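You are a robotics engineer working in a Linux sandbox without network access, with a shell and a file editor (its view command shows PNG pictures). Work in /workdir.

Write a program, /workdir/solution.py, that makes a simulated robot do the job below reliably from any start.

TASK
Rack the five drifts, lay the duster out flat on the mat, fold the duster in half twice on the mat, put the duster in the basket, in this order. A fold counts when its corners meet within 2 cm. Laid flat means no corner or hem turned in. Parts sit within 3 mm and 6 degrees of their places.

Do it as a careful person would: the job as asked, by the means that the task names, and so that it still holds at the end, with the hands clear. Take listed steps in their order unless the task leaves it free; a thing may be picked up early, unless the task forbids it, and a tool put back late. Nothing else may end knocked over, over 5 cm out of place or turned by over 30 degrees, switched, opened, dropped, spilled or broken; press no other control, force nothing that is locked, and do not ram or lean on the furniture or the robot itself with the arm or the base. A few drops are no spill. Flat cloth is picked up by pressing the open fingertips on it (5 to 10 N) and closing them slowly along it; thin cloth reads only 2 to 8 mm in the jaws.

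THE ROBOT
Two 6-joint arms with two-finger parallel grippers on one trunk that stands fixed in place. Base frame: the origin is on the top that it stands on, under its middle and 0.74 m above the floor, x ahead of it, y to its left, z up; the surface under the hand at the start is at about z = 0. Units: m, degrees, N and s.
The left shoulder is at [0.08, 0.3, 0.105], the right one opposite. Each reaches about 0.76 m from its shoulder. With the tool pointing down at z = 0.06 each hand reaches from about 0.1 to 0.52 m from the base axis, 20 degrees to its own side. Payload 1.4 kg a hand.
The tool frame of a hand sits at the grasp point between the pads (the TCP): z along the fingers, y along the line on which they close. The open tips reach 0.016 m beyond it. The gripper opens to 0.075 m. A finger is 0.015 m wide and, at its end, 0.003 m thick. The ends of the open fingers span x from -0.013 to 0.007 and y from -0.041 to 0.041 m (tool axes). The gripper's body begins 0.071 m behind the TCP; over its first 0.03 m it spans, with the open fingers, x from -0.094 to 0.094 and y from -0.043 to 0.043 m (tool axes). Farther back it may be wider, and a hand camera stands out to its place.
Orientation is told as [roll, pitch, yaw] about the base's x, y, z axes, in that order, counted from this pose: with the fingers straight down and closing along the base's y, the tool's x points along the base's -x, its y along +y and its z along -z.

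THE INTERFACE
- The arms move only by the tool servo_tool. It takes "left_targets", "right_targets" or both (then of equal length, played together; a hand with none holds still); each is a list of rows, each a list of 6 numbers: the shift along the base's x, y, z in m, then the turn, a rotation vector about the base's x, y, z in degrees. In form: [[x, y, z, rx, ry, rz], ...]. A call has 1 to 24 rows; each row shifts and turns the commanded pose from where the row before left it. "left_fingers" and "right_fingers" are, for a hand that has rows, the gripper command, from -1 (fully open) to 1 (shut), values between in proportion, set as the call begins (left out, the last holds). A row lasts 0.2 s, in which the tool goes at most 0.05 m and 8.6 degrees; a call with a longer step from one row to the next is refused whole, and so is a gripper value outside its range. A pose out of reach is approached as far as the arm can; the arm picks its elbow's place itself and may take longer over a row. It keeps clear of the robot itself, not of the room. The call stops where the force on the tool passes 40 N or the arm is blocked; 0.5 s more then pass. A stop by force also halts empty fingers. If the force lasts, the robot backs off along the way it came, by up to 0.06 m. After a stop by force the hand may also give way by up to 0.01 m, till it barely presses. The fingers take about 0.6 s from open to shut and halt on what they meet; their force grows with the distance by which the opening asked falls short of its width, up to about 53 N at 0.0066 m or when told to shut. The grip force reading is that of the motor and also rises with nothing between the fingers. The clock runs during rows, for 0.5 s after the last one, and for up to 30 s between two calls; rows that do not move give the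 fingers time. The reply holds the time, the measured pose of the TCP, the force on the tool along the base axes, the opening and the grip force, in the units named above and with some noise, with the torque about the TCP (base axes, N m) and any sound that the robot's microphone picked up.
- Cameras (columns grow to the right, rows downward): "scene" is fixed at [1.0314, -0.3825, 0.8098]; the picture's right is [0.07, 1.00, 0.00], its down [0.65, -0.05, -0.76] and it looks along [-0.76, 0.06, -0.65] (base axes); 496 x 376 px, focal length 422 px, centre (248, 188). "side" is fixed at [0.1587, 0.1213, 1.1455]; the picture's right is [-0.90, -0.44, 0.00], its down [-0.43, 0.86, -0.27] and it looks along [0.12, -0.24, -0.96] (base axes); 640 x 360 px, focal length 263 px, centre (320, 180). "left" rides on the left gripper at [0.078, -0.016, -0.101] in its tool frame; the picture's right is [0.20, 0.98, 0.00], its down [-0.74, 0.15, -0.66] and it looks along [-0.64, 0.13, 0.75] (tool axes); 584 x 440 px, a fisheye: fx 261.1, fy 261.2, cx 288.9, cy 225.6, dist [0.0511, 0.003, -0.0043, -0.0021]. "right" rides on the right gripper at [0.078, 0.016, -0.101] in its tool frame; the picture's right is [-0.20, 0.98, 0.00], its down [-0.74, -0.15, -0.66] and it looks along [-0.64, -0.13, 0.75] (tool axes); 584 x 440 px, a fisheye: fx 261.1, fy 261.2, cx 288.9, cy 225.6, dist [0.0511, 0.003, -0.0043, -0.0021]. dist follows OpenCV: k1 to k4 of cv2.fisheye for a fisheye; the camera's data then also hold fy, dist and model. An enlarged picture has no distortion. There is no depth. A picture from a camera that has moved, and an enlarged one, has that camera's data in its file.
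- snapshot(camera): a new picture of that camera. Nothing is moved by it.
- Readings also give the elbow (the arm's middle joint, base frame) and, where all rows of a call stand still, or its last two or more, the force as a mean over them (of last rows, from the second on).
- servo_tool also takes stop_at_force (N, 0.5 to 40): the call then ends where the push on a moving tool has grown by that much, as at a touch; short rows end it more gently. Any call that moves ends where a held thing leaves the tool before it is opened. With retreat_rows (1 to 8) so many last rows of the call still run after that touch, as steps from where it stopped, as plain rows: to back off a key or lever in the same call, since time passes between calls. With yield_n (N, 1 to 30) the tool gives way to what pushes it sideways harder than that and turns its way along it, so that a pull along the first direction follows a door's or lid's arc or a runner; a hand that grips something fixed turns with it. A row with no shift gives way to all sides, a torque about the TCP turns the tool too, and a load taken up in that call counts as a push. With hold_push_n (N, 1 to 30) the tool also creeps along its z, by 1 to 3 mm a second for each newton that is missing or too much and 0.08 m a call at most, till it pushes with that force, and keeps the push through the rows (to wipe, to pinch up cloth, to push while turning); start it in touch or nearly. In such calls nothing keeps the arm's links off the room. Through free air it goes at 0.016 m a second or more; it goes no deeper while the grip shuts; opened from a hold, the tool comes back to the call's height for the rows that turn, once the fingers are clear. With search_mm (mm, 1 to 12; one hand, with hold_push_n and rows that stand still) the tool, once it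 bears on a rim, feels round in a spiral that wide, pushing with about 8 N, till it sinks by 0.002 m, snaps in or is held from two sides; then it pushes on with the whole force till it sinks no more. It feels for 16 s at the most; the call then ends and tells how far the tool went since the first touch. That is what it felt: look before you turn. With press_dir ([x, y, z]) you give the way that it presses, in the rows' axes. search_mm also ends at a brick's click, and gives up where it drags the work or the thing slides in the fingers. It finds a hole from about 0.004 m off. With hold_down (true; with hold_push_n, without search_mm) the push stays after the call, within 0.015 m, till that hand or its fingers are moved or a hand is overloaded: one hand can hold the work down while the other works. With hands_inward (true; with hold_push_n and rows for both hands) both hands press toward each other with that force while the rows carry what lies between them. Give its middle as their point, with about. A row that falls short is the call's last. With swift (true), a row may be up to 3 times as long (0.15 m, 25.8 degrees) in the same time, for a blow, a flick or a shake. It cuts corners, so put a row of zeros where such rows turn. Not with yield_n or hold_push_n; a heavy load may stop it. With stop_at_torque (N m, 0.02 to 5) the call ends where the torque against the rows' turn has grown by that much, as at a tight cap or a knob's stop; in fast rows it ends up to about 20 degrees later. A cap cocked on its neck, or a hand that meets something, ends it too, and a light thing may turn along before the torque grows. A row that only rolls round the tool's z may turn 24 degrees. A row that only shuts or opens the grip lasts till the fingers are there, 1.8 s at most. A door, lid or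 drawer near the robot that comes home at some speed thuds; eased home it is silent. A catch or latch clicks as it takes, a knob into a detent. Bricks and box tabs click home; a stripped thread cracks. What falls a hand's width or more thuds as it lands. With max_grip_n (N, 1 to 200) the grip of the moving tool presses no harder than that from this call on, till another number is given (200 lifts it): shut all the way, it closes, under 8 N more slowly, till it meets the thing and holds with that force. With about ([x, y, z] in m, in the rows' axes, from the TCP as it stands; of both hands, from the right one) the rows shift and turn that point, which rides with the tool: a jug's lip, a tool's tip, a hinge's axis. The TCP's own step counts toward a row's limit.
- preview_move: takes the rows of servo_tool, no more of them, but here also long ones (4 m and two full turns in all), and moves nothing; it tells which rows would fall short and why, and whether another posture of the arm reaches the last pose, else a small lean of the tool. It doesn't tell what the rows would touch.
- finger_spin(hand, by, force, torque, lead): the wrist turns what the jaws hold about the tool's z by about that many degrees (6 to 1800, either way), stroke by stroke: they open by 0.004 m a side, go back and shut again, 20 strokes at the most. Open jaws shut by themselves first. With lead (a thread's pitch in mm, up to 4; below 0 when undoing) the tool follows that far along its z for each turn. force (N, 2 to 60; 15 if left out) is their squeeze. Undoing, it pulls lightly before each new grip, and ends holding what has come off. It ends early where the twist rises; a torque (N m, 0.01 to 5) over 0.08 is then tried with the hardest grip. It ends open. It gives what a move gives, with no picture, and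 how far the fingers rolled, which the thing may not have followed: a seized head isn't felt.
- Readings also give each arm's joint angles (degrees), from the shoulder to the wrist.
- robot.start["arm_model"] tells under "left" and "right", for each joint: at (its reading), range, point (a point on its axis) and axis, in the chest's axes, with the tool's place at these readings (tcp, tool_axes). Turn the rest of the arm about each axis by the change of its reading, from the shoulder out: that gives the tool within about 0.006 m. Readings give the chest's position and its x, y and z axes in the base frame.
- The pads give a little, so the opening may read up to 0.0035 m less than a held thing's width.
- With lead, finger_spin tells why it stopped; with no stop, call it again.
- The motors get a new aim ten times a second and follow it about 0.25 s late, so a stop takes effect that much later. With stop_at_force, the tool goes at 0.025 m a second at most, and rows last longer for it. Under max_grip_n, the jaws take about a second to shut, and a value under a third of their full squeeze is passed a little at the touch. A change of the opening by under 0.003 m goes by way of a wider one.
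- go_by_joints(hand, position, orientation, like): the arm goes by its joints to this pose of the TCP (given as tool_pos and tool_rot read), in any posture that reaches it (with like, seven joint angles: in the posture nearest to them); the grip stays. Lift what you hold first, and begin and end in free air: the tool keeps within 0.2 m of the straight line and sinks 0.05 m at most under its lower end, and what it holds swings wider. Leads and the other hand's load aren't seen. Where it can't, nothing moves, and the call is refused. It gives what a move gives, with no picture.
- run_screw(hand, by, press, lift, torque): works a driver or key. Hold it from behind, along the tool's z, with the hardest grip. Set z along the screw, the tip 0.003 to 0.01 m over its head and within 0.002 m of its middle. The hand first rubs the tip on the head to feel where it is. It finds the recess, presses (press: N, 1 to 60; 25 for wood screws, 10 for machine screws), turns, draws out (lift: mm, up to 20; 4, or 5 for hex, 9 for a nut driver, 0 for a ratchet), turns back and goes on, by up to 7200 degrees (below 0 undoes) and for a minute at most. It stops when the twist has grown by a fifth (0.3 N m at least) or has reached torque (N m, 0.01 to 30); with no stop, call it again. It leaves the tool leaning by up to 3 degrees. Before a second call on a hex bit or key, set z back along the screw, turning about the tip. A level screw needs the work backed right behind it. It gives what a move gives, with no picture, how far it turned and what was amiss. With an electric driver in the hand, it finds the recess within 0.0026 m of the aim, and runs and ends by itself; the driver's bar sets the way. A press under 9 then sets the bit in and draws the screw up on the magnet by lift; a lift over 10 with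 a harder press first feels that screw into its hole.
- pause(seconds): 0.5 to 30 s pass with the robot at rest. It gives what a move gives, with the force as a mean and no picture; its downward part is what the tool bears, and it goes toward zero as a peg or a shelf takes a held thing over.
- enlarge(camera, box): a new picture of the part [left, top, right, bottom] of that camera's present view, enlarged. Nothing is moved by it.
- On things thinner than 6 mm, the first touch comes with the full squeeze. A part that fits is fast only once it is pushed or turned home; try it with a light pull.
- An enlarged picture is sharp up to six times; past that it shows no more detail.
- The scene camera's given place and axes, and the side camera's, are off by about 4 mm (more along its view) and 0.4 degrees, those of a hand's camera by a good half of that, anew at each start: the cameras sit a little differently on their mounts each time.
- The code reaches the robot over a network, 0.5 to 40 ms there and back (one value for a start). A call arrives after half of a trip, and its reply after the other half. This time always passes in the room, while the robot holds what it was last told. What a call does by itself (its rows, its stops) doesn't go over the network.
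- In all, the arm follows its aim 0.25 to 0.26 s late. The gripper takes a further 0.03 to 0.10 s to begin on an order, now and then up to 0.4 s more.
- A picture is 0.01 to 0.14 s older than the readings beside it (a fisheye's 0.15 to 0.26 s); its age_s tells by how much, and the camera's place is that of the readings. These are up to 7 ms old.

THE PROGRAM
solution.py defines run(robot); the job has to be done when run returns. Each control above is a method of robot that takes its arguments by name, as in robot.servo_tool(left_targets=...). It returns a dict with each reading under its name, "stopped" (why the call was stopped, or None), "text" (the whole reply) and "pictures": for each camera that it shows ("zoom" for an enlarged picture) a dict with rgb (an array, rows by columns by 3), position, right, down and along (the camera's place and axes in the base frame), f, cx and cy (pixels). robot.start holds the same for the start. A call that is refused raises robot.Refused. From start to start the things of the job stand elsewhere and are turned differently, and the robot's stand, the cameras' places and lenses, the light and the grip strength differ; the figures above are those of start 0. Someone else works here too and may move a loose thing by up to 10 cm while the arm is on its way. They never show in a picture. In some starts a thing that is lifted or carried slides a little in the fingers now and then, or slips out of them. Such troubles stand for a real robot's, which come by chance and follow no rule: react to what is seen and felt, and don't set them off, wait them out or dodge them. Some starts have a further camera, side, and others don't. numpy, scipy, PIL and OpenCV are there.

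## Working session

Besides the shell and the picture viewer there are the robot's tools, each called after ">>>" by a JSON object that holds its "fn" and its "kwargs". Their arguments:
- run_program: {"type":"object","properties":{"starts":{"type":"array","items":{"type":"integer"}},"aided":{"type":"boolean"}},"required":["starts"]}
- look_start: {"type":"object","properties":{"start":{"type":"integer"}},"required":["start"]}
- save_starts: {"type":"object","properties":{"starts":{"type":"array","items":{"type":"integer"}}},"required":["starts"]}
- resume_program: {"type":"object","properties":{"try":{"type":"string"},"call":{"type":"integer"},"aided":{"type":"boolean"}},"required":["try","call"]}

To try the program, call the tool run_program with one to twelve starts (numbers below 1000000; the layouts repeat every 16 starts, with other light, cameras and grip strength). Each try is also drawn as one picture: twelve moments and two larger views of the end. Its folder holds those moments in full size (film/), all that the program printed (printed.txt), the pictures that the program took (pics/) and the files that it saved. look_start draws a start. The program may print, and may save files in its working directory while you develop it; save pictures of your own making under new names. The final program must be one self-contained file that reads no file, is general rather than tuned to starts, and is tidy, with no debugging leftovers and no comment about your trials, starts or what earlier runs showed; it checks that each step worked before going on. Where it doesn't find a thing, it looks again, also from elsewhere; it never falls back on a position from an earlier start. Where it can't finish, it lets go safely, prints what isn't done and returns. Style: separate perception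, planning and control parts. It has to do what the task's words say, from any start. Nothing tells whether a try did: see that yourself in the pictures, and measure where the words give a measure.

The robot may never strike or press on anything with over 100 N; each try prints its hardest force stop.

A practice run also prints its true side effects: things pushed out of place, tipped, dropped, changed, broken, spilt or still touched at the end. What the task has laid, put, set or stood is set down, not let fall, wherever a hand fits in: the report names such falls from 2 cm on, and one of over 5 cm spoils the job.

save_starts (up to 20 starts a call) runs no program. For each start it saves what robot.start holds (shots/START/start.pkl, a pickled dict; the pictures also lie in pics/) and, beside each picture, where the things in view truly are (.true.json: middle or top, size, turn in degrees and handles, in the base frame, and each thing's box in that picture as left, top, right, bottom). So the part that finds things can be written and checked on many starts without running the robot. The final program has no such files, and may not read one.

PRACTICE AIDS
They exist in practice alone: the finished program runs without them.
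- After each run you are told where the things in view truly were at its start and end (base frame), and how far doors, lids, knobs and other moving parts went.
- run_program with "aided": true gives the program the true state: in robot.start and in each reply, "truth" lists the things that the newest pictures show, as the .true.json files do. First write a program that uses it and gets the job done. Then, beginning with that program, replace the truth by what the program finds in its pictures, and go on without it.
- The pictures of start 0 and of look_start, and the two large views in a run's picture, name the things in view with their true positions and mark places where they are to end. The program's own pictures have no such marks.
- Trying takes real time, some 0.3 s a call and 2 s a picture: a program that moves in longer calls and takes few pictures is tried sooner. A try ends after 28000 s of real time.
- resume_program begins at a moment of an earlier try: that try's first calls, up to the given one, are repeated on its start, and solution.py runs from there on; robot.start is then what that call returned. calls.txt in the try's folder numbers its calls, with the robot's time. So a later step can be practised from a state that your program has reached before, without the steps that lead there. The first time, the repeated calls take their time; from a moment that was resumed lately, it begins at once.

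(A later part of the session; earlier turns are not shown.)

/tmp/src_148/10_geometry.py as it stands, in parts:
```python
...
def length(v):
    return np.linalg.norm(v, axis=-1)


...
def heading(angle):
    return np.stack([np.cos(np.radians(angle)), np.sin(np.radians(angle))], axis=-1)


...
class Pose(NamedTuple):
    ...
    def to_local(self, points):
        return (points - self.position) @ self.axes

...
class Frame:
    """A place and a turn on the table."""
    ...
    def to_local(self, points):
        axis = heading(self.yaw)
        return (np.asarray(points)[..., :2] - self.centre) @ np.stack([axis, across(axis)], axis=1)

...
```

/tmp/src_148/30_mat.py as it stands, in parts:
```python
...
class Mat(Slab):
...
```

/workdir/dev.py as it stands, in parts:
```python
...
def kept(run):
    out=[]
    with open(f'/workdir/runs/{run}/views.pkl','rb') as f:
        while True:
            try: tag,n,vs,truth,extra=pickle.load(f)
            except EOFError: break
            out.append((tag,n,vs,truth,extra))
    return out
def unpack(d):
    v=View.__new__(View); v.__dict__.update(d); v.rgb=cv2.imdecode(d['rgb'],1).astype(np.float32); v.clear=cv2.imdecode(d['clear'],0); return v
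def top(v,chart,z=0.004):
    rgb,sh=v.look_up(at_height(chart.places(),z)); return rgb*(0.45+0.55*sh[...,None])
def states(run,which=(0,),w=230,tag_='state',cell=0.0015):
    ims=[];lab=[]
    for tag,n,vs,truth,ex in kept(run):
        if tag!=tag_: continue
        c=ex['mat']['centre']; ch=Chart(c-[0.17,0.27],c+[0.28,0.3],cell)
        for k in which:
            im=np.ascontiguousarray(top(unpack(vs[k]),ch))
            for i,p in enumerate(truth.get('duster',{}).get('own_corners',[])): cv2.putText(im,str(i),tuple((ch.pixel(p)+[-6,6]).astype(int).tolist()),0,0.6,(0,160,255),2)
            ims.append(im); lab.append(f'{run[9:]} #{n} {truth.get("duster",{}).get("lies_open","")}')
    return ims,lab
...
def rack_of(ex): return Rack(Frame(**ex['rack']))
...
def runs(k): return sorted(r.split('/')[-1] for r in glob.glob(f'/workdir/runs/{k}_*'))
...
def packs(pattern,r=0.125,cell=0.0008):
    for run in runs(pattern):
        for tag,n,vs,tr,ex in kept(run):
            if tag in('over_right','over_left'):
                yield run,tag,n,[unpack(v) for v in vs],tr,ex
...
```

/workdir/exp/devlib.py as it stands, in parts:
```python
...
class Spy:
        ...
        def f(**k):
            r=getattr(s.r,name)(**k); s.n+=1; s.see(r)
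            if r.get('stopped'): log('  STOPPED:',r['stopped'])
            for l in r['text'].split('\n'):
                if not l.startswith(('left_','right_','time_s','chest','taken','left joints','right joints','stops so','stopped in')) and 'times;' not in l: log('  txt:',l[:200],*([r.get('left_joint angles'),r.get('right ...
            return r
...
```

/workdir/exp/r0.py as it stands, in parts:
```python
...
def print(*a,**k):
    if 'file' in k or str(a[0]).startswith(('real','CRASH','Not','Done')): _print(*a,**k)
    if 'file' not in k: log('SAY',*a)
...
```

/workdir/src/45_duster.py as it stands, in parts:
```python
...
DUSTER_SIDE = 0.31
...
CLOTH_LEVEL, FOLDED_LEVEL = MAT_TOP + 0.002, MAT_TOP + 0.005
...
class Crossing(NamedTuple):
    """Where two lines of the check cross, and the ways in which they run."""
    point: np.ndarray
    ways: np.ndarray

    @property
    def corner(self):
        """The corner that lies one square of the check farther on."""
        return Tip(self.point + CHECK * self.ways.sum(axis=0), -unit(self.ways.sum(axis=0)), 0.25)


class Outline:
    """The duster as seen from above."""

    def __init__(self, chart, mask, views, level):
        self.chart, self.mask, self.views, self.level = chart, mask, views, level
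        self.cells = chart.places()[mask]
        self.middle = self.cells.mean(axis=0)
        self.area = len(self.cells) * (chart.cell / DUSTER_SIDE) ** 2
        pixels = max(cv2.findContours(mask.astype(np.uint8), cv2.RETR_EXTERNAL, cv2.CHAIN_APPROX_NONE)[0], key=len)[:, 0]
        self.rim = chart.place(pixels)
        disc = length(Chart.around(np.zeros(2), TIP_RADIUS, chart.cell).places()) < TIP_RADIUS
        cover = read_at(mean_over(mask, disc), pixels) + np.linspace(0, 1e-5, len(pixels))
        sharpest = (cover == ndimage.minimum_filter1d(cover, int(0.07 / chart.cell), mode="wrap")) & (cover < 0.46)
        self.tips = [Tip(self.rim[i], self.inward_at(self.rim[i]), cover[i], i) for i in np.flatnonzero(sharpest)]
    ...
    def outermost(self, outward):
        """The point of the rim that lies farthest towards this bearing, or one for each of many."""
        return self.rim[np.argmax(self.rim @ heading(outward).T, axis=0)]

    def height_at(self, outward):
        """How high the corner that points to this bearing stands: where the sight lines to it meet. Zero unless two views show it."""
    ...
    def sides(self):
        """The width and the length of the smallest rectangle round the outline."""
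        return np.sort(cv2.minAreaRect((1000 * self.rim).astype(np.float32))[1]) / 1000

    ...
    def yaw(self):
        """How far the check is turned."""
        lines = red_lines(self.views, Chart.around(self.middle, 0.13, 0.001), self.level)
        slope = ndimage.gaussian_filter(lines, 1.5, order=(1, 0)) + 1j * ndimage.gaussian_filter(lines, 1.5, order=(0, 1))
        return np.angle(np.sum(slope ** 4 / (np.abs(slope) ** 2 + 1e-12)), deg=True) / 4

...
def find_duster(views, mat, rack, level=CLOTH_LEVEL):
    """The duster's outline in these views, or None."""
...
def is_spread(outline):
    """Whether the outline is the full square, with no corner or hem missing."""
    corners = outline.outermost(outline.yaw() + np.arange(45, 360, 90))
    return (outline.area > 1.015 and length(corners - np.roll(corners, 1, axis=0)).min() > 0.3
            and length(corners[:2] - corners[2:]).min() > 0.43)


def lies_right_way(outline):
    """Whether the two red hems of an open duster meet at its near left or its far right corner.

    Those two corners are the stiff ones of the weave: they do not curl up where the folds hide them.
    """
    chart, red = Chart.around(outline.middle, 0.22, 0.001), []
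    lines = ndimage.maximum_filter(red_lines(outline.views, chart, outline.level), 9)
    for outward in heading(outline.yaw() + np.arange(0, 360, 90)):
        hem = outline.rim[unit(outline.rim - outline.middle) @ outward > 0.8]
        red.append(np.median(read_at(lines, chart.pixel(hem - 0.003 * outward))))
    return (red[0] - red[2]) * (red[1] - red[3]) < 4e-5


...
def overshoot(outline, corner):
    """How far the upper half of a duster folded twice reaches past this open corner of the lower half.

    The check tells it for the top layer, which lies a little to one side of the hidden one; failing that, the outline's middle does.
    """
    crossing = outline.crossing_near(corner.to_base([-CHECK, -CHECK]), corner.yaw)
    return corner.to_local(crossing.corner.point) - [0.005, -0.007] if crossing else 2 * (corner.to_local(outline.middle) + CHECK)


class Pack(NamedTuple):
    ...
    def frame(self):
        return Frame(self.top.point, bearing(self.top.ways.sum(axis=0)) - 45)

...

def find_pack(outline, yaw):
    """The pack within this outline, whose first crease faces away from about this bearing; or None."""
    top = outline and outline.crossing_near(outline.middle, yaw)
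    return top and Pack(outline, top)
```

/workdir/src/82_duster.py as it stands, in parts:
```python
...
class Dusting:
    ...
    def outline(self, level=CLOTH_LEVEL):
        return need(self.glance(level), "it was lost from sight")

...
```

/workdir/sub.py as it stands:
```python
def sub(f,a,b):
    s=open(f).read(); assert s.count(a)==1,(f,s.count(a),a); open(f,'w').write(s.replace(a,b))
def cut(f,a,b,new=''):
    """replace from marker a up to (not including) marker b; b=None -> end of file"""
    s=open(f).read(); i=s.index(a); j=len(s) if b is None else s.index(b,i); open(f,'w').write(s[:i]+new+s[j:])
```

```bash
cd /workdir && for r in 145 146 149 152 153 154; do echo == $r; grep -hE "REL|STROKED" runs/${r}_start*/log.txt | sed -E 's/^\[[0-9]+s //; s/REL //; s/ AC-BD \S+//' | cut -c1-150; done; cat exp/a2.py exp/a3.py | cut -c1-220; cat exp/b4.py
```

```text
== 145
#6] half 2103 A [394,-110,4] B-A [4,-9,4] D-C [3,9,-13] D-A [2,-315,0] z [4,8,17,4] max 324
#9] turn 2103 A [394,-110,4] B-A [4,-9,4] D-C [24,-33,-9] D-A [41,-49,32] z [4,8,45,36] max 71
#12] turn 2103 A [394,-110,4] B-A [4,-9,4] D-C [10,-36,-7] D-A [33,-48,11] z [4,8,22,15] max 59
#15] turn 2103 A [394,-110,4] B-A [4,-9,4] D-C [12,-34,10] D-A [-6,-31,10] z [4,8,4,14] max 37
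#18] released 2103 A [394,-110,4] B-A [4,-9,4] D-C [13,-34,10] D-A [-5,-31,10] z [4,8,4,14] max 38
#30] moved 14.7 w 32.1 2103 A [394,-110,4] B-A [3,-8,2] D-C [6,-19,12] D-A [-10,-17,13] z [4,6,5,17] max 24
#33] moved 17.2 w 14.4 2103 A [390,-114,12] B-A [3,-1,0] D-C [4,-13,6] D-A [-8,-13,11] z [12,12,17,23] max 20
#36] moved 19.7 w 6.6 2103 A [388,-113,11] B-A [4,-1,1] D-C [2,-9,9] D-A [-7,-12,12] z [11,12,14,23] max 19
#39] moved 19.6 w 6.6 2103 A [388,-113,11] B-A [4,-1,1] D-C [2,-9,9] D-A [-7,-12,12] z [11,12,14,23] max 19
#42] moved 19.6 w 6.6 2103 A [388,-113,11] B-A [4,-1,1] D-C [2,-9,9] D-A [-7,-12,12] z [11,12,14,23] max 19
#44] lifted 2103 A [392,-114,58] B-A [4,1,1] D-C [0,-6,9] D-A [-8,-8,11] z [58,59,60,69] max 18
#47] end 2103 A [395,-96,4] B-A [8,-1,3] D-C [12,-21,15] D-A [-2,-6,15] z [4,7,4,19] max 28
== 146
#6] start 2103 A [394,-110,4] B-A [4,-9,4] D-C [13,-34,10] D-A [-5,-31,10] z [4,8,4,14] max 38
#15] left [-9.9, 27.0] told [-7.1, 18.7] 2103 A [394,-110,4] B-A [4,-9,2] D-C [8,-30,14] D-A [-7,-26,15] z [4,6,5,19] max 34
#17] left [-2.6, 11.4] told [-14.0, 37.5] 2103 A [394,-110,4] B-A [-1,0,2] D-C [4,-19,13] D-A [-15,-7,13] z [4,6,4,17] max 23
#19] left [0.4, 3.3] told [-16.1, 46.6] 2103 A [394,-110,4] B-A [-4,8,0] D-C [3,-20,14] D-A [-19,1,14] z [4,4,4,18] max 30
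#21] left [0.8, 1.7] told [-15.5, 50.6] 2103 A [394,-110,4] B-A [-5,10,0] D-C [4,-19,13] D-A [-19,3,13] z [4,4,4,17] max 32
#25] lifted 2103 A [394,-110,4] B-A [-6,13,0] D-C [10,-22,15] D-A [-16,6,15] z [4,4,4,19] max 38
#28] nudged 2103 A [394,-110,4] B-A [-6,13,0] D-C [10,-22,15] D-A [-16,6,15] z [4,4,4,19] max 38
#41] pin -1.1 w 28.8 2103 A [394,-110,4] B-A [-6,13,0] D-C [6,-23,16] D-A [-20,6,16] z [4,4,4,20] max 39
#46] pin -6.8 w 1.5 2103 A [394,-110,4] B-A [-7,13,0] D-C [7,-28,43] D-A [-20,2,43] z [4,4,4,47] max 52
#49] tow 2103 A [394,-110,4] B-A [-7,13,0] D-C [-20,42,86] D-A [-43,77,86] z [4,4,4,90] max 123
#51] tow 2103 A [394,-110,4] B-A [-7,15,0] D-C [-51,125,78] D-A [-74,160,78] z [4,4,4,82] max 193
#53] tow 2103 A [394,-110,4] B-A [-7,19,0] D-C [-24,191,39] D-A [-63,263,36] z [4,4,1,40] max 273
#56] released 2103 A [394,-110,4] B-A [-7,19,0] D-C [-23,190,23] D-A [-61,262,20] z [4,4,1,24] max 270
#67] patted 2103 A [394,-110,4] B-A [-7,19,0] D-C [-23,190,23] D-A [-61,262,20] z [4,4,1,24] max 270
== 149
#55] STROKED {'left': ([262.8, -145.1], [-143.5, 4.1], [-6.4, 14.7]), 'right': ([279.3, -415.1], [-148.2, -4.4], [3.1, -3.1])}
#63] flat 2103 A [111,-125,7] B-A [316,0,-3] D-C [-314,1,6] D-A [4,-312,7] z [7,4,8,14] max 446
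#85] half 2103 A [393,-108,4] B-A [2,-4,5] D-C [2,5,-14] D-A [0,-314,0] z [4,9,18,4] max 319
#107] before m [0.0, 22.0] A [393.0, -108.0, 4.0] B [2,-4,2] C [-9,6,0] D [6,-20,11] D-C [16,-26,11] max 32
#119] drag 5.9 pin -3.7 A [393.0, -108.0, 4.0] B [1,-5,3] C [-6,1,1] D [1,-18,18] D-C [7,-19,17] max 26
#122] drag 10.9 pin -8.3 A [393.0, -108.0, 4.0] B [1,-5,3] C [-7,-1,2] D [-3,-15,21] D-C [4,-14,19] max 26
#126] after m [0.0, 16.6] A [393.0, -108.0, 4.0] B [2,-4,3] C [-11,7,0] D [1,-11,14] D-C [13,-18,14] max 26
== 152
#15] left [-5.0, 9.9] told [-5.1, 10.9] 2103 A [393,-108,4] B-A [1,-5,4] D-C [3,5,-14] D-A [1,-314,0] z [4,8,18,4] max 319
#17] left [-4.7, 8.9] told [-10.1, 20.7] 2103 A [393,-108,4] B-A [1,-5,4] D-C [3,5,-14] D-A [1,-314,0] z [4,8,18,4] max 319
#19] left [-2.5, 4.5] told [-14.7, 29.6] 2103 A [393,-109,4] B-A [-2,0,8] D-C [2,0,-16] D-A [1,-313,0] z [4,12,20,4] max 313
#21] left [-1.8, 2.7] told [-17.3, 34.1] 2103 A [393,-109,4] B-A [-4,2,11] D-C [3,-4,-17] D-A [1,-313,0] z [4,15,21,4] max 315
#23] left [-1.2, 2.1] told [-19.5, 37.5] 2103 A [393,-109,4] B-A [-5,3,13] D-C [3,-5,-18] D-A [1,-313,0] z [4,17,22,4] max 316
#26] lifted 2103 A [393,-109,4] B-A [-6,5,2] D-C [4,-8,-18] D-A [1,-313,0] z [4,6,22,4] max 318
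#27] half 2103 A [393,-110,4] B-A [-6,6,2] D-C [4,-8,-18] D-A [1,-312,0] z [4,6,22,4] max 318
#51] end m [0.0, 16.3] A [393.0, -109.0, 4.0] B [-6,5,0] C [-16,11,0] D [-3,-8,11] D-C [13,-19,11] max 26
== 153
#8] before m [0.1, 17.6] A [393.0, -109.0, 4.0] B [-6,5,0] C [-16,11,0] D [-3,-8,11] D-C [13,-19,11] max 26
== 154
#9] mat m [ 0. 17.] s [164. 170.] B [-6,5,0] C [-16,11,0] D [-3,-8,11] D-C [13,-19,11] max 26
#25] mat m [ 0. 11.] s [165. 170.] B [-6,4,1] C [-17,9,1] D [-5,-3,14] D-C [12,-12,13] max 21
#41] mat m [ 0. 10.] s [165. 168.] B [-5,4,1] C [-18,9,1] D [-2,-3,16] D-C [16,-12,15] max 25
#59] scooped 0.0051 B [-4,4,0] C [-10,9,0] D [-4,-5,16] D-C [6,-14,16] max 22
#71] basket m [4. 8.] s [164. 168.] B [-8,5,0] C [-12,10,0] D [-10,-1,18] D-C [2,-11,18] max 21
VAR=dict()
def main(robot):
    D=setup(robot); rig=D.rig; D.holding={RIGHT}; PHASE[0]='x'
    upper,shift=open_corners(D.outline())[1]; corner=Frame(upper.point+shift/2,bearing(-upper.inward)-45)
    c=np.array(SPY.truth['duster']['own_corners']); o=np.argsort(c[:,1]); r=sorted(o[:2],key=lambda i:c[i,2]); l=sorted(o[2:],key=lambda i:c[i,2]); IDS.update(D=r[0],C=r[1],A=l[0],B=l[1]); rel('half')
    turn_page(D,corner,VAR.get('corr',[0,-0.015]))
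    o=D.inspect(RIGHT,corner.centre-CHECK); keep('z',o.views); top=o.crossing_near(o.middle,corner.yaw); K=corners()
    gap=(K['C']-K['D'])[:2]
    nudge(D,top.corner.point-0.028*top.ways[0]-0.018*top.ways[1],bearing(gap),length(gap)-0.006)
    o=D.inspect(RIGHT,corner.centre-CHECK); keep('z',o.views); rel('end')
VAR=dict()
def main(robot):
    D=setup(robot); rig=D.rig; PHASE[0]='x'; IDS.update(zip('ABCD',map(int,VAR.get('ids','2103'))))
    o=D.inspect(RIGHT,np.array([0.32,-0.19])); top=o.crossing_near(o.middle,0); K=corners(); rel('start')
    D.basket=find_basket([rig.look('scene'),rig.look(LEFT)],D.mat)
    gap=(K['C']-K['D'])[:2]
    draw(D,top.corner.point-0.028*top.ways[0]-0.025*top.ways[1],bearing(gap),length(gap)-VAR.get('short',0.003))
    o=D.inspect(RIGHT,o.middle); keep('z',o.views); rel('nudged')
    if VAR.get('stop'): return
    p=o.middle+[VAR.get('along',0.035),0]; edge=p+[0,o.extent(p,heading(90))]
    hem_scoop(D,edge,VAR.get('way',90),**VAR.get('k',{}))
    rig.withdraw({LEFT: overlooking(LEFT, 45)})
    st=towing(rig.pose(RIGHT),o.middle,D.basket,VAR.get('top',0.07))
    for a,b in ((0,4),(4,8),(8,12)): D.carry(st[a:b]); snap(D,'tow',rig.pose(RIGHT).at(TIP)[:2]-[0.02,0.05])
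    D.release([RIGHT],0.025); snap(D,'released',D.basket.frame.centre)
    D.pat(RIGHT,st[-1][RIGHT].at(TIP)[:2]+[0.01,0.012]); rig.withdraw({RIGHT: lookout(RIGHT, D.mat)}); snap(D,'patted',D.basket.frame.centre)
VAR=dict()
def main(robot):
    globals().update(VAR); D=setup(robot); IDS.update(zip('ABCD',map(int,VAR.get('ids','2103'))))
    D.stow(D.take_up(Frame(np.array(SPY.truth['duster']['centre'][:2]),0.0)))
```

```bash
cd /workdir; cat > /tmp/p2.py <<'E'
from dev import *
mm=lambda v:str((1000*np.asarray(v)).round().astype(int).tolist()).replace(' ','')
for run in runs('155')+runs('144'):
  for tag,n,vs,tr,ex in kept(run):
    if tag!='state' or tr['duster']['lies_open']<0.96: continue
    mat=Mat(Frame(**ex['mat'])); views=[unpack(v) for v in vs]
    o=find_duster(views,mat,rack_of(ex)); c=np.array(tr['duster']['own_corners']); y=o.yaw()
    b=y+np.arange(45,360,90); t=np.array([c[np.argmax(c[:,:2]@heading(x))] for x in b]); k=o.outermost(b)
    print(run[9:],n,len(vs),tr['duster']['lies_open'],round(o.area,3),int(is_spread(o)),'BADC z',mm([o.height_at(x) for x in b]),mm(t[:,2]),'sides',mm(length(k-np.roll(k,1,0))),mm(length((t-np.roll(t,1,0))[:,:2])),mm(length(k[:2]-k[2:])))
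E
PYTHONPATH=. python3 /tmp/p2.py
```

```text
Traceback (most recent call last):
  File "/tmp/p2.py", line 1, in <module>
    from dev import *
  File "/workdir/dev.py", line 3, in <module>
    for _f in sorted(glob.glob('/workdir/src/*.py')): exec(compile(open(_f).read(),_f,'exec'))
                                                      ~~~~^^^^^^^^^^^^^^^^^^^^^^^^^^^^^^^^^^^^
  File "/workdir/src/10_geometry.py", line 12, in <module>
    import cv2
ModuleNotFoundError: No module named 'cv2'
```

```bash
cd /workdir && python3 - < /tmp/p2.py
```

```text
167 256 4 0.99 1.037 0 BADC z [2,8,0,9] [3,8,6,15] sides [308,312,293,322] [308,316,302,305] [434,439]
167 307 4 1.0 1.054 0 BADC z [2,7,0,10] [3,6,4,14] sides [312,312,297,324] [312,317,302,302] [441,439]
167 358 4 1.0 1.051 1 BADC z [3,7,0,13] [4,7,4,15] sides [312,314,302,323] [312,316,306,306] [444,440]
168 405 4 0.99 1.047 1 BADC z [0,7,0,6] [4,6,4,8] sides [308,312,311,314] [313,312,311,315] [441,439]
169 403 4 1.0 1.031 1 BADC z [0,9,0,11] [6,7,4,11] sides [311,315,305,309] [315,317,308,314] [438,439]
169 453 4 1.0 1.041 1 BADC z [0,8,0,7] [4,4,4,9] sides [310,316,310,315] [316,318,315,317] [443,441]
170 326 4 0.97 0.982 0 BADC z [0,8,15,-3] [1,6,16,-2] sides [314,313,289,282] [318,317,289,308] [430,417]
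170 349 4 0.96 1.005 0 BADC z [4,8,0,3] [4,7,8,5] sides [319,315,289,315] [319,318,289,315] [441,434]
170 399 4 1.0 1.063 1 BADC z [0,6,0,2] [4,4,4,3] sides [311,314,318,317] [314,316,315,317] [446,445]
171 406 4 1.0 1.044 1 BADC z [7,7,0,1] [12,6,15,3] sides [310,313,314,319] [313,314,312,314] [445,442]
172 432 4 0.98 1.04 1 BADC z [0,6,0,1] [1,4,6,1] sides [311,315,311,312] [314,317,313,315] [442,440]
172 447 4 0.99 1.042 1 BADC z [0,6,0,1] [1,4,6,1] sides [311,315,311,311] [315,317,313,315] [440,441]
172 462 4 0.98 1.041 1 BADC z [0,5,0,1] [1,4,6,1] sides [311,315,311,312] [315,317,313,315] [441,441]
172 477 4 0.98 1.041 1 BADC z [0,5,0,1] [1,4,6,1] sides [311,315,311,312] [315,317,312,315] [441,441]
172 492 4 0.99 1.04 1 BADC z [0,6,0,1] [1,4,6,1] sides [311,315,311,312] [315,318,312,315] [441,441]
172 507 4 0.99 1.039 1 BADC z [0,6,0,1] [1,4,6,1] sides [309,315,311,311] [315,318,312,315] [440,440]
173 319 4 1.0 1.055 1 BADC z [2,8,0,6] [4,7,9,7] sides [317,311,314,312] [316,314,314,315] [441,444]
174 221 4 1.0 1.043 1 BADC z [7,12,0,8] [7,8,7,12] sides [312,314,312,314] [315,317,313,315] [444,440]
174 246 4 0.96 1.004 0 BADC z [7,17,0,10] [8,6,8,13] sides [315,268,312,311] [314,275,312,313] [442,410]
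174 303 4 1.0 1.058 1 BADC z [5,7,0,4] [6,4,1,3] sides [318,314,314,315] [317,316,315,317] [445,447]
175 304 4 1.0 1.033 1 BADC z [1,12,0,-1] [2,11,4,1] sides [312,312,311,308] [316,315,312,315] [442,436]
175 550 4 0.96 0.985 0 BADC z [1,6,0,3] [1,4,5,5] sides [313,311,298,315] [319,316,297,318] [436,439]
176 250 4 0.98 1.034 1 BADC z [0,6,0,6] [9,4,4,6] sides [311,315,303,317] [314,317,304,317] [445,436]
177 284 4 0.99 1.043 1 BADC z [0,5,0,2] [4,4,4,2] sides [314,316,308,314] [316,317,308,317] [448,437]
177 335 4 1.0 1.056 1 BADC z [0,7,0,5] [4,7,6,6] sides [317,313,312,315] [316,315,313,315] [447,442]
178 276 4 1.0 1.044 1 BADC z [0,6,0,5] [4,4,4,7] sides [317,313,313,303] [317,316,299,301] [440,441]
154 396 4 1.0 1.04 1 BADC z [0,14,0,4] [10,16,4,4] sides [312,311,302,314] [316,312,305,308] [441,434]
154 599 4 0.97 1.022 0 BADC z [0,12,7,0] [16,13,4,1] sides [311,312,295,311] [313,311,299,308] [433,435]
154 621 4 0.97 1.021 0 BADC z [0,11,0,4] [16,12,4,4] sides [312,312,297,315] [314,312,297,316] [438,436]
154 673 4 1.0 1.049 1 BADC z [0,10,0,4] [11,11,4,4] sides [312,311,312,314] [312,313,314,315] [442,440]
155 250 4 0.99 1.042 1 BADC z [0,8,0,8] [13,7,4,8] sides [309,314,309,315] [312,316,309,316] [444,438]
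155 640 4 1.0 1.049 0 BADC z [0,19,0,10] [4,26,4,14] sides [303,312,291,312] [305,303,297,303] [443,419]
156 383 4 1.0 1.031 1 BADC z [5,10,0,8] [6,13,1,11] sides [317,305,312,311] [316,315,312,315] [440,439]
156 666 4 1.0 1.037 1 BADC z [4,5,0,6] [4,4,2,10] sides [315,306,314,311] [315,312,315,315] [436,444]
157 321 4 0.98 1.03 1 BADC z [0,7,0,2] [5,6,14,3] sides [314,310,311,316] [313,312,309,312] [447,437]
158 331 4 0.99 1.041 1 BADC z [12,7,0,1] [14,4,3,1] sides [305,311,314,309] [306,313,315,314] [435,440]
158 661 4 0.99 1.011 0 BADC z [2,8,0,16] [3,4,11,23] sides [306,308,306,303] [311,311,305,298] [442,422]
159 282 4 0.98 1.021 0 BADC z [1,16,0,-7] [2,4,5,1] sides [307,280,311,316] [312,280,289,316] [444,413]
159 332 4 1.0 1.042 0 BADC z [4,11,0,0] [5,4,3,4] sides [314,292,306,314] [314,287,298,316] [441,425]
159 382 4 0.98 1.023 0 BADC z [5,11,0,2] [6,4,4,4] sides [311,287,304,315] [313,281,297,317] [439,420]
159 433 4 1.0 1.046 0 BADC z [5,11,0,-1] [6,4,4,3] sides [312,294,306,309] [313,288,298,314] [438,425]
159 482 4 1.0 1.02 0 BADC z [2,11,0,-6] [3,4,4,1] sides [305,290,305,309] [313,286,296,317] [437,417]
159 534 4 0.97 1.0 0 BADC z [1,14,0,-7] [2,6,4,1] sides [306,281,292,321] [313,277,286,315] [439,408]
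159 627 4 0.99 1.019 1 BADC z [-2,9,13,-3] [1,8,23,1] sides [309,308,302,301] [307,314,298,305] [430,431]
159 649 4 0.99 1.037 0 BADC z [4,10,0,2] [4,9,23,4] sides [311,306,287,326] [308,314,300,303] [432,437]
160 286 4 0.98 1.032 0 BADC z [4,5,12,3] [4,4,11,4] sides [312,311,299,316] [315,312,303,315] [436,438]
160 338 4 0.98 1.049 1 BADC z [4,5,12,5] [4,4,11,5] sides [311,311,311,317] [313,313,313,314] [440,442]
161 343 4 1.0 1.044 1 BADC z [1,11,0,4] [1,10,5,4] sides [308,312,309,318] [313,314,311,319] [441,441]
161 546 4 0.99 1.034 1 BADC z [4,8,0,2] [4,4,6,3] sides [308,311,312,314] [312,313,313,315] [445,435]
162 283 4 1.0 1.013 0 BADC z [0,9,0,5] [4,5,7,6] sides [306,315,300,314] [317,315,310,317] [440,434]
162 334 4 1.0 1.024 1 BADC z [0,10,0,4] [4,6,6,4] sides [305,315,306,315] [315,318,315,317] [437,440]
162 700 4 0.98 0.996 0 BADC z [8,19,0,3] [6,18,19,4] sides [307,313,298,307] [317,311,303,304] [436,431]
163 274 4 0.99 1.04 1 BADC z [9,6,4,2] [9,4,4,2] sides [311,311,309,312] [310,316,308,317] [439,439]
163 492 4 0.99 1.032 1 BADC z [2,8,0,5] [2,8,11,4] sides [314,312,301,314] [318,317,301,316] [442,435]
163 678 4 0.96 1.001 0 BADC z [9,7,0,8] [8,8,10,9] sides [314,311,291,312] [315,315,290,314] [442,425]
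164 347 4 0.96 1.002 0 BADC z [0,8,0,14] [1,4,4,15] sides [308,303,296,314] [309,307,299,314] [442,422]
164 368 4 0.98 1.019 0 BADC z [6,8,0,15] [4,4,4,17] sides [311,311,297,310] [311,316,301,313] [436,433]
164 419 4 0.99 1.037 1 BADC z [0,8,0,15] [4,4,4,17] sides [311,311,308,314] [310,314,310,313] [447,432]
164 667 4 0.99 1.037 1 BADC z [0,7,0,6] [13,4,4,7] sides [311,311,308,314] [310,311,310,317] [439,440]
166 345 4 0.98 1.029 1 BADC z [1,8,0,12] [1,5,4,14] sides [314,306,309,309] [316,310,312,312] [439,436]
166 368 4 0.99 1.033 1 BADC z [4,10,0,15] [4,6,4,19] sides [312,312,309,308] [315,312,312,309] [442,435]
166 464 4 0.98 0.971 0 BADC z [-10,7,0,10] [-9,4,2,14] sides [316,280,299,308] [317,306,307,310] [421,429]
166 486 4 0.99 1.017 1 BADC z [3,6,0,11] [4,4,2,15] sides [311,312,305,311] [317,313,309,313] [436,439]
```

```bash
cd /workdir && cat > /tmp/p1.py <<'E'
from dev import *
mm=lambda v:str((1000*np.asarray(v)).round().astype(int).tolist()).replace(' ','')
for run,tag,n,views,tr,ex in packs('155'):
    mat=Mat(Frame(**ex['mat'])); o=find_duster(views[:1],mat,rack_of(ex),FOLDED_LEVEL); p=find_pack(o,ex['yaw']); f=p.frame
    c=np.array(tr['duster']['own_corners']); K={k:c[i] for k,i in ex['ids'].items()}
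    rim=Frame(p.top.corner.point,f.yaw).to_local(ndimage.gaussian_filter1d(o.rim,0.8,axis=0,mode='wrap'))
    reach=rim@heading(np.array([32,58])).T
    pk=rim[(reach==ndimage.maximum_filter1d(reach,7,axis=0,mode='wrap')).any(axis=1)&(length(rim)<0.05)]
    if pk[:,1].min()>0.004 or pk[:,0].min()>0.004: pk=np.vstack([pk,[0,0]])
    est=length(pk[:,None]-pk).max(); tru=max(length((a-b)[:2]) for a in c for b in c)
    T=Frame(K['D'][:2],f.yaw)
    print(run[9:],n,tag[5],'est',mm(est),'true',mm(tru),mm(pk),'ABC',mm([T.to_local(K[k][:2]) for k in 'ABC']))
E
python3 - < /tmp/p1.py
```

```text
167 462 r est 26 true 26 [[-1,-11],[-8,10],[-11,13]] ABC [[-7,10],[-17,19],[-4,20]]
167 489 l est 14 true 76 [[-6,11],[-7,12],[0,0]] ABC [[-5,-49],[-23,25],[-1,22]]
167 505 l est 13 true 74 [[-8,10],[0,0]] ABC [[-6,-48],[-24,24],[-3,20]]
168 491 r est 33 true 33 [[-1,-4],[-7,8],[-10,10],[-27,17]] ABC [[-8,10],[-24,21],[-7,14]]
168 507 r est 30 true 29 [[-1,-4],[-5,3],[-6,4],[-27,11]] ABC [[-7,7],[-23,18],[-4,10]]
168 536 l est 29 true 36 [[-4,2],[-5,3],[-31,9]] ABC [[-10,11],[-30,20],[-3,12]]
169 531 r est 29 true 26 [[-3,0],[-15,19],[-19,23]] ABC [[-6,4],[-9,10],[-14,22]]
169 546 r est 24 true 25 [[-18,-4],[-27,9],[-32,15]] ABC [[0,-5],[-4,2],[-11,18]]
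169 560 r est 23 true 25 [[-19,-6],[-26,7],[-32,13]] ABC [[0,-6],[-7,3],[-10,17]]
169 588 l est 26 true 30 [[-4,1],[-5,2],[-15,23],[-16,24]] ABC [[-22,13],[-28,11],[-11,21]]
169 603 l est 21 true 24 [[-10,-2],[-11,-1],[-22,13],[-23,14]] ABC [[-18,11],[-23,6],[-12,18]]
169 619 l est 23 true 25 [[-7,-1],[-9,1],[-20,15],[-21,16]] ABC [[-19,12],[-24,8],[-12,18]]
170 486 r est 22 true 22 [[-1,1],[-10,11],[-16,16]] ABC [[-9,8],[-17,14],[-13,12]]
170 502 r est 13 true 16 [[-4,-2],[-13,8]] ABC [[-5,4],[-13,9],[-8,7]]
170 530 l est 18 true 19 [[6,-4],[5,-3],[-7,5],[-9,6]] ABC [[10,-2],[-6,7],[-5,6]]
171 504 r est 39 true 35 [[0,-3],[-3,0],[-16,11],[-19,13],[-29,21],[-30,22]] ABC [[-15,15],[-26,24],[-13,15]]
171 519 r est 22 true 29 [[-5,-2],[-6,-1],[-21,11],[-22,12]] ABC [[-13,10],[-22,19],[-16,15]]
171 534 r est 25 true 25 [[-3,-4],[-6,-1],[-22,10],[-23,11]] ABC [[-11,7],[-20,16],[-15,14]]
171 562 l est 34 true 33 [[-2,-2],[-9,9],[-10,10],[-30,15]] ABC [[-16,12],[-26,20],[-3,15]]
171 578 l est 30 true 27 [[-5,-2],[-11,9],[-12,10],[-30,13]] ABC [[-14,11],[-22,17],[-3,14]]
173 387 r est 27 true 24 [[-1,0],[-2,1],[-18,16],[-21,18]] ABC [[-11,1],[-20,7],[-17,17]]
173 401 r est 25 true 22 [[-4,0],[-5,1],[-26,13]] ABC [[-10,-2],[-19,5],[-17,14]]
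173 417 r est 29 true 25 [[-2,-1],[-3,0],[-18,8],[-26,16]] ABC [[-18,-1],[-25,5],[-19,16]]
174 394 r est 25 true 27 [[0,-3],[-3,-1],[-16,15],[-17,16]] ABC [[-5,4],[-21,17],[-15,17]]
174 410 r est 22 true 22 [[-5,-5],[-14,11],[-16,14]] ABC [[-1,-2],[-18,12],[-11,11]]
174 447 l est 17 true 21 [[7,15],[6,16],[0,0]] ABC [[11,8],[-7,19],[12,17]]
174 462 l est 18 true 20 [[11,14],[10,15],[0,0]] ABC [[11,7],[-6,16],[14,14]]
174 476 l est 18 true 20 [[11,14],[9,15],[0,0]] ABC [[12,6],[-6,16],[14,14]]
176 336 r est 21 true 18 [[-1,2],[-2,3],[-12,16],[-14,18]] ABC [[-6,2],[-13,11],[-12,14]]
176 350 r est 16 true 17 [[-6,1],[-12,11],[-15,14]] ABC [[0,-3],[-7,7],[-7,12]]
176 390 l est 19 true 18 [[0,1],[-8,17],[-9,18]] ABC [[2,2],[-8,16],[-5,17]]
176 404 l est 16 true 16 [[-6,0],[-10,14],[-12,15]] ABC [[4,3],[-3,13],[-3,16]]
177 439 r est 49 true 46 [[3,-5],[2,-4],[-8,8],[-11,11],[-36,19],[-39,21]] ABC [[-16,9],[-38,26],[-12,15]]
177 455 r est 42 true 40 [[3,-6],[2,-5],[-9,6],[-11,7],[-32,14],[-33,15]] ABC [[-15,6],[-34,22],[-10,14]]
177 472 r est 37 true 36 [[1,-4],[-9,6],[-32,12]] ABC [[-13,2],[-30,18],[-8,11]]
177 500 l est 37 true 35 [[2,-5],[-5,5],[-6,6],[-29,15]] ABC [[-8,5],[-28,21],[-6,11]]
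178 356 r est 40 true 30 [[2,-14],[-15,18],[-18,21]] ABC [[-13,16],[-20,21],[-10,28]]
178 372 r est 30 true 25 [[0,-12],[-11,14],[-13,15]] ABC [[-13,9],[-20,15],[-6,22]]
```

```bash
cd /workdir && cp -r src /tmp/src_155 && grep -n -A30 "^class Rack" src/30_mat.py | cut -d- -f2- ; grep -n "DRIFT_LENGTH =" src/*.py; grep -n -A16 "def hold" src/70_control.py | cut -d- -f2-; python3 - <<'E'
from sub import *
f='src/45_duster.py'
cut(f,'''    @property
    def margins(self):''','''def find_pack''','''    @property
    def corners(self):
        """The layers' corners that show as steps in the outline, in the pack's axes from where the check puts the top one.

        The top one is added unless it is among them.
        """
        rim = Frame(self.top.corner.point, self.frame.yaw).to_local(ndimage.gaussian_filter1d(self.outline.rim, 0.8, axis=0, mode="wrap"))
        reach = rim @ heading(np.array([32, 58])).T
        steps = rim[(reach == ndimage.maximum_filter1d(reach, 7, axis=0, mode="wrap")).any(axis=1) & (length(rim) < 0.05)]
        return steps if np.any((steps.max(axis=1) < 0.004) & (length(steps) < 0.02)) else np.vstack([steps, np.zeros(2)])

    @property
    def gap(self):
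        """How far its corners lie apart; infinite unless it is about a square of half the duster's side."""
        corners, (width, height) = self.corners, self.outline.sides() - DUSTER_SIDE / 2
        return length(corners[:, None] - corners).max() if width > -0.008 and height < 0.032 else np.inf


''')
sub(f,'''def lies_right_way(outline):''','''def is_smooth(outline):
    """Whether no corner of a spread duster curls up."""
    bearings = outline.yaw() + np.arange(45, 360, 90)
    corners = outline.outermost(bearings)
    return length(corners - np.roll(corners, 1, axis=0)).min() > 0.304 and max(map(outline.height_at, bearings)) < 0.0125


def lies_right_way(outline):''')
sub(f,"corner.to_local(crossing.corner.point) - [0.005, -0.007]","corner.to_local(crossing.corner.point) - [0.005, -0.005]")
E
sed -n '/^class Pack/,$p' src/45_duster.py; cat sub.py
```

```text
82:class Rack(Slab):
    """A wooden plate with a tube for each drift."""
    size, top, period = np.array([0.136, 0.156]), 0.0078, 360
    has_colour = staticmethod(is_wood)
    SOCKETS = np.array([[0.012, -0.048], [0.012, 0.0], [0.012, 0.048], [-0.04, -0.028], [-0.04, 0.028]])
    BORES = DRIFT_WIDTHS / 2 + 0.0003
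    BORE_TOP, LIP, WALL = 0.024, 0.026, 0.005

    def __init__(self, frame):
        super().__init__(frame)
        self.filled = np.zeros(len(self.SOCKETS), bool)

    def socket(self, index):
        return self.frame.to_base(self.SOCKETS[index])

    def edge_marks(self, view, search):
        marks = super().edge_marks(view, search)
        if search > FINE_SEARCH or self.filled.all():
            return marks
        return tuple(map(np.concatenate, zip(marks, self.bore_marks(view))))

    def bore_marks(self, view):
        """Marks like those of the edge, where the dark bores of the empty tubes meet their bright lips."""
        empty = np.repeat(np.flatnonzero(~self.filled), 20)
        normals = heading(18.0 * np.arange(len(empty)))
        points = at_height(self.socket(empty) + column(self.BORES[empty]) * normals, self.BORE_TOP)
        offsets, outward = np.arange(-0.004, 0.004, 0.0002), at_height(normals, 0.0)
        rgb, shown = view.look_up(points[:, None] + column(offsets) * outward[:, None])
        rise = ndimage.gaussian_filter1d(np.log(rgb[..., 0] + 5.0), 2.5, axis=1, order=1)
        offset, strength = peak_offsets(rise * is_wood(rgb), offsets)
        sight = view.position - points
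148:    def hold(self, hands, rows=1, opening=None, shift=(0.0, 0.0), **options):
        """Keeps the hands' commands as they are, but for a level shift, for some rows. Returns whether they all ran."""
        reply = self.servo({hand: np.tile([*shift, 0, 0, 0, 0], (rows, 1)) / rows for hand in hands}, opening, **options)
        for hand in hands:
            self.arms[hand].take_readings(reply)
        return not reply["stopped"]

    def tie_to(self, slab):
        """Has all further pictures tied to this slab, or to none."""
        self.slab = slab
        for arm in self.arms.values():
            arm.error.loosen()

    def view(self, camera, picture):
        view = View(picture)
        view.hide(TRUNK_PARTS)
        for hand, arm in self.arms.items():
class Pack(NamedTuple):
    """The duster folded twice: its outline and the crossing on its top layer.

    The crossing's ways lead from the first and from the second crease to the hems.
    """
    outline: Outline
    top: Crossing

    @property
    def frame(self):
        return Frame(self.top.point, bearing(self.top.ways.sum(axis=0)) - 45)

    @property
    def corners(self):
        """The layers' corners that show as steps in the outline, in the pack's axes from where the check puts the top one.

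        The top one is added unless it is among them.
        """
        rim = Frame(self.top.corner.point, self.frame.yaw).to_local(ndimage.gaussian_filter1d(self.outline.rim, 0.8, axis=0, mode="wrap"))
        reach = rim @ heading(np.array([32, 58])).T
        steps = rim[(reach == ndimage.maximum_filter1d(reach, 7, axis=0, mode="wrap")).any(axis=1) & (length(rim) < 0.05)]
        return steps if np.any((steps.max(axis=1) < 0.004) & (length(steps) < 0.02)) else np.vstack([steps, np.zeros(2)])

    @property
    def gap(self):
        """How far its corners lie apart; infinite unless it is about a square of half the duster's side."""
        corners, (width, height) = self.corners, self.outline.sides() - DUSTER_SIDE / 2
        return length(corners[:, None] - corners).max() if width > -0.008 and height < 0.032 else np.inf


def find_pack(outline, yaw):
    """The pack within this outline, whose first crease faces away from about this bearing; or None."""
    top = outline and outline.crossing_near(outline.middle, yaw)
    return top and Pack(outline, top)
def sub(f,a,b):
    s=open(f).read(); assert s.count(a)==1,(f,s.count(a),a); open(f,'w').write(s.replace(a,b))
def cut(f,a,b,new=''):
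    """replace from marker a up to (not including) marker b; b=None -> end of file"""
    s=open(f).read(); i=s.index(a); j=len(s) if b is None else s.index(b,i); open(f,'w').write(s[:i]+new+s[j:])
```

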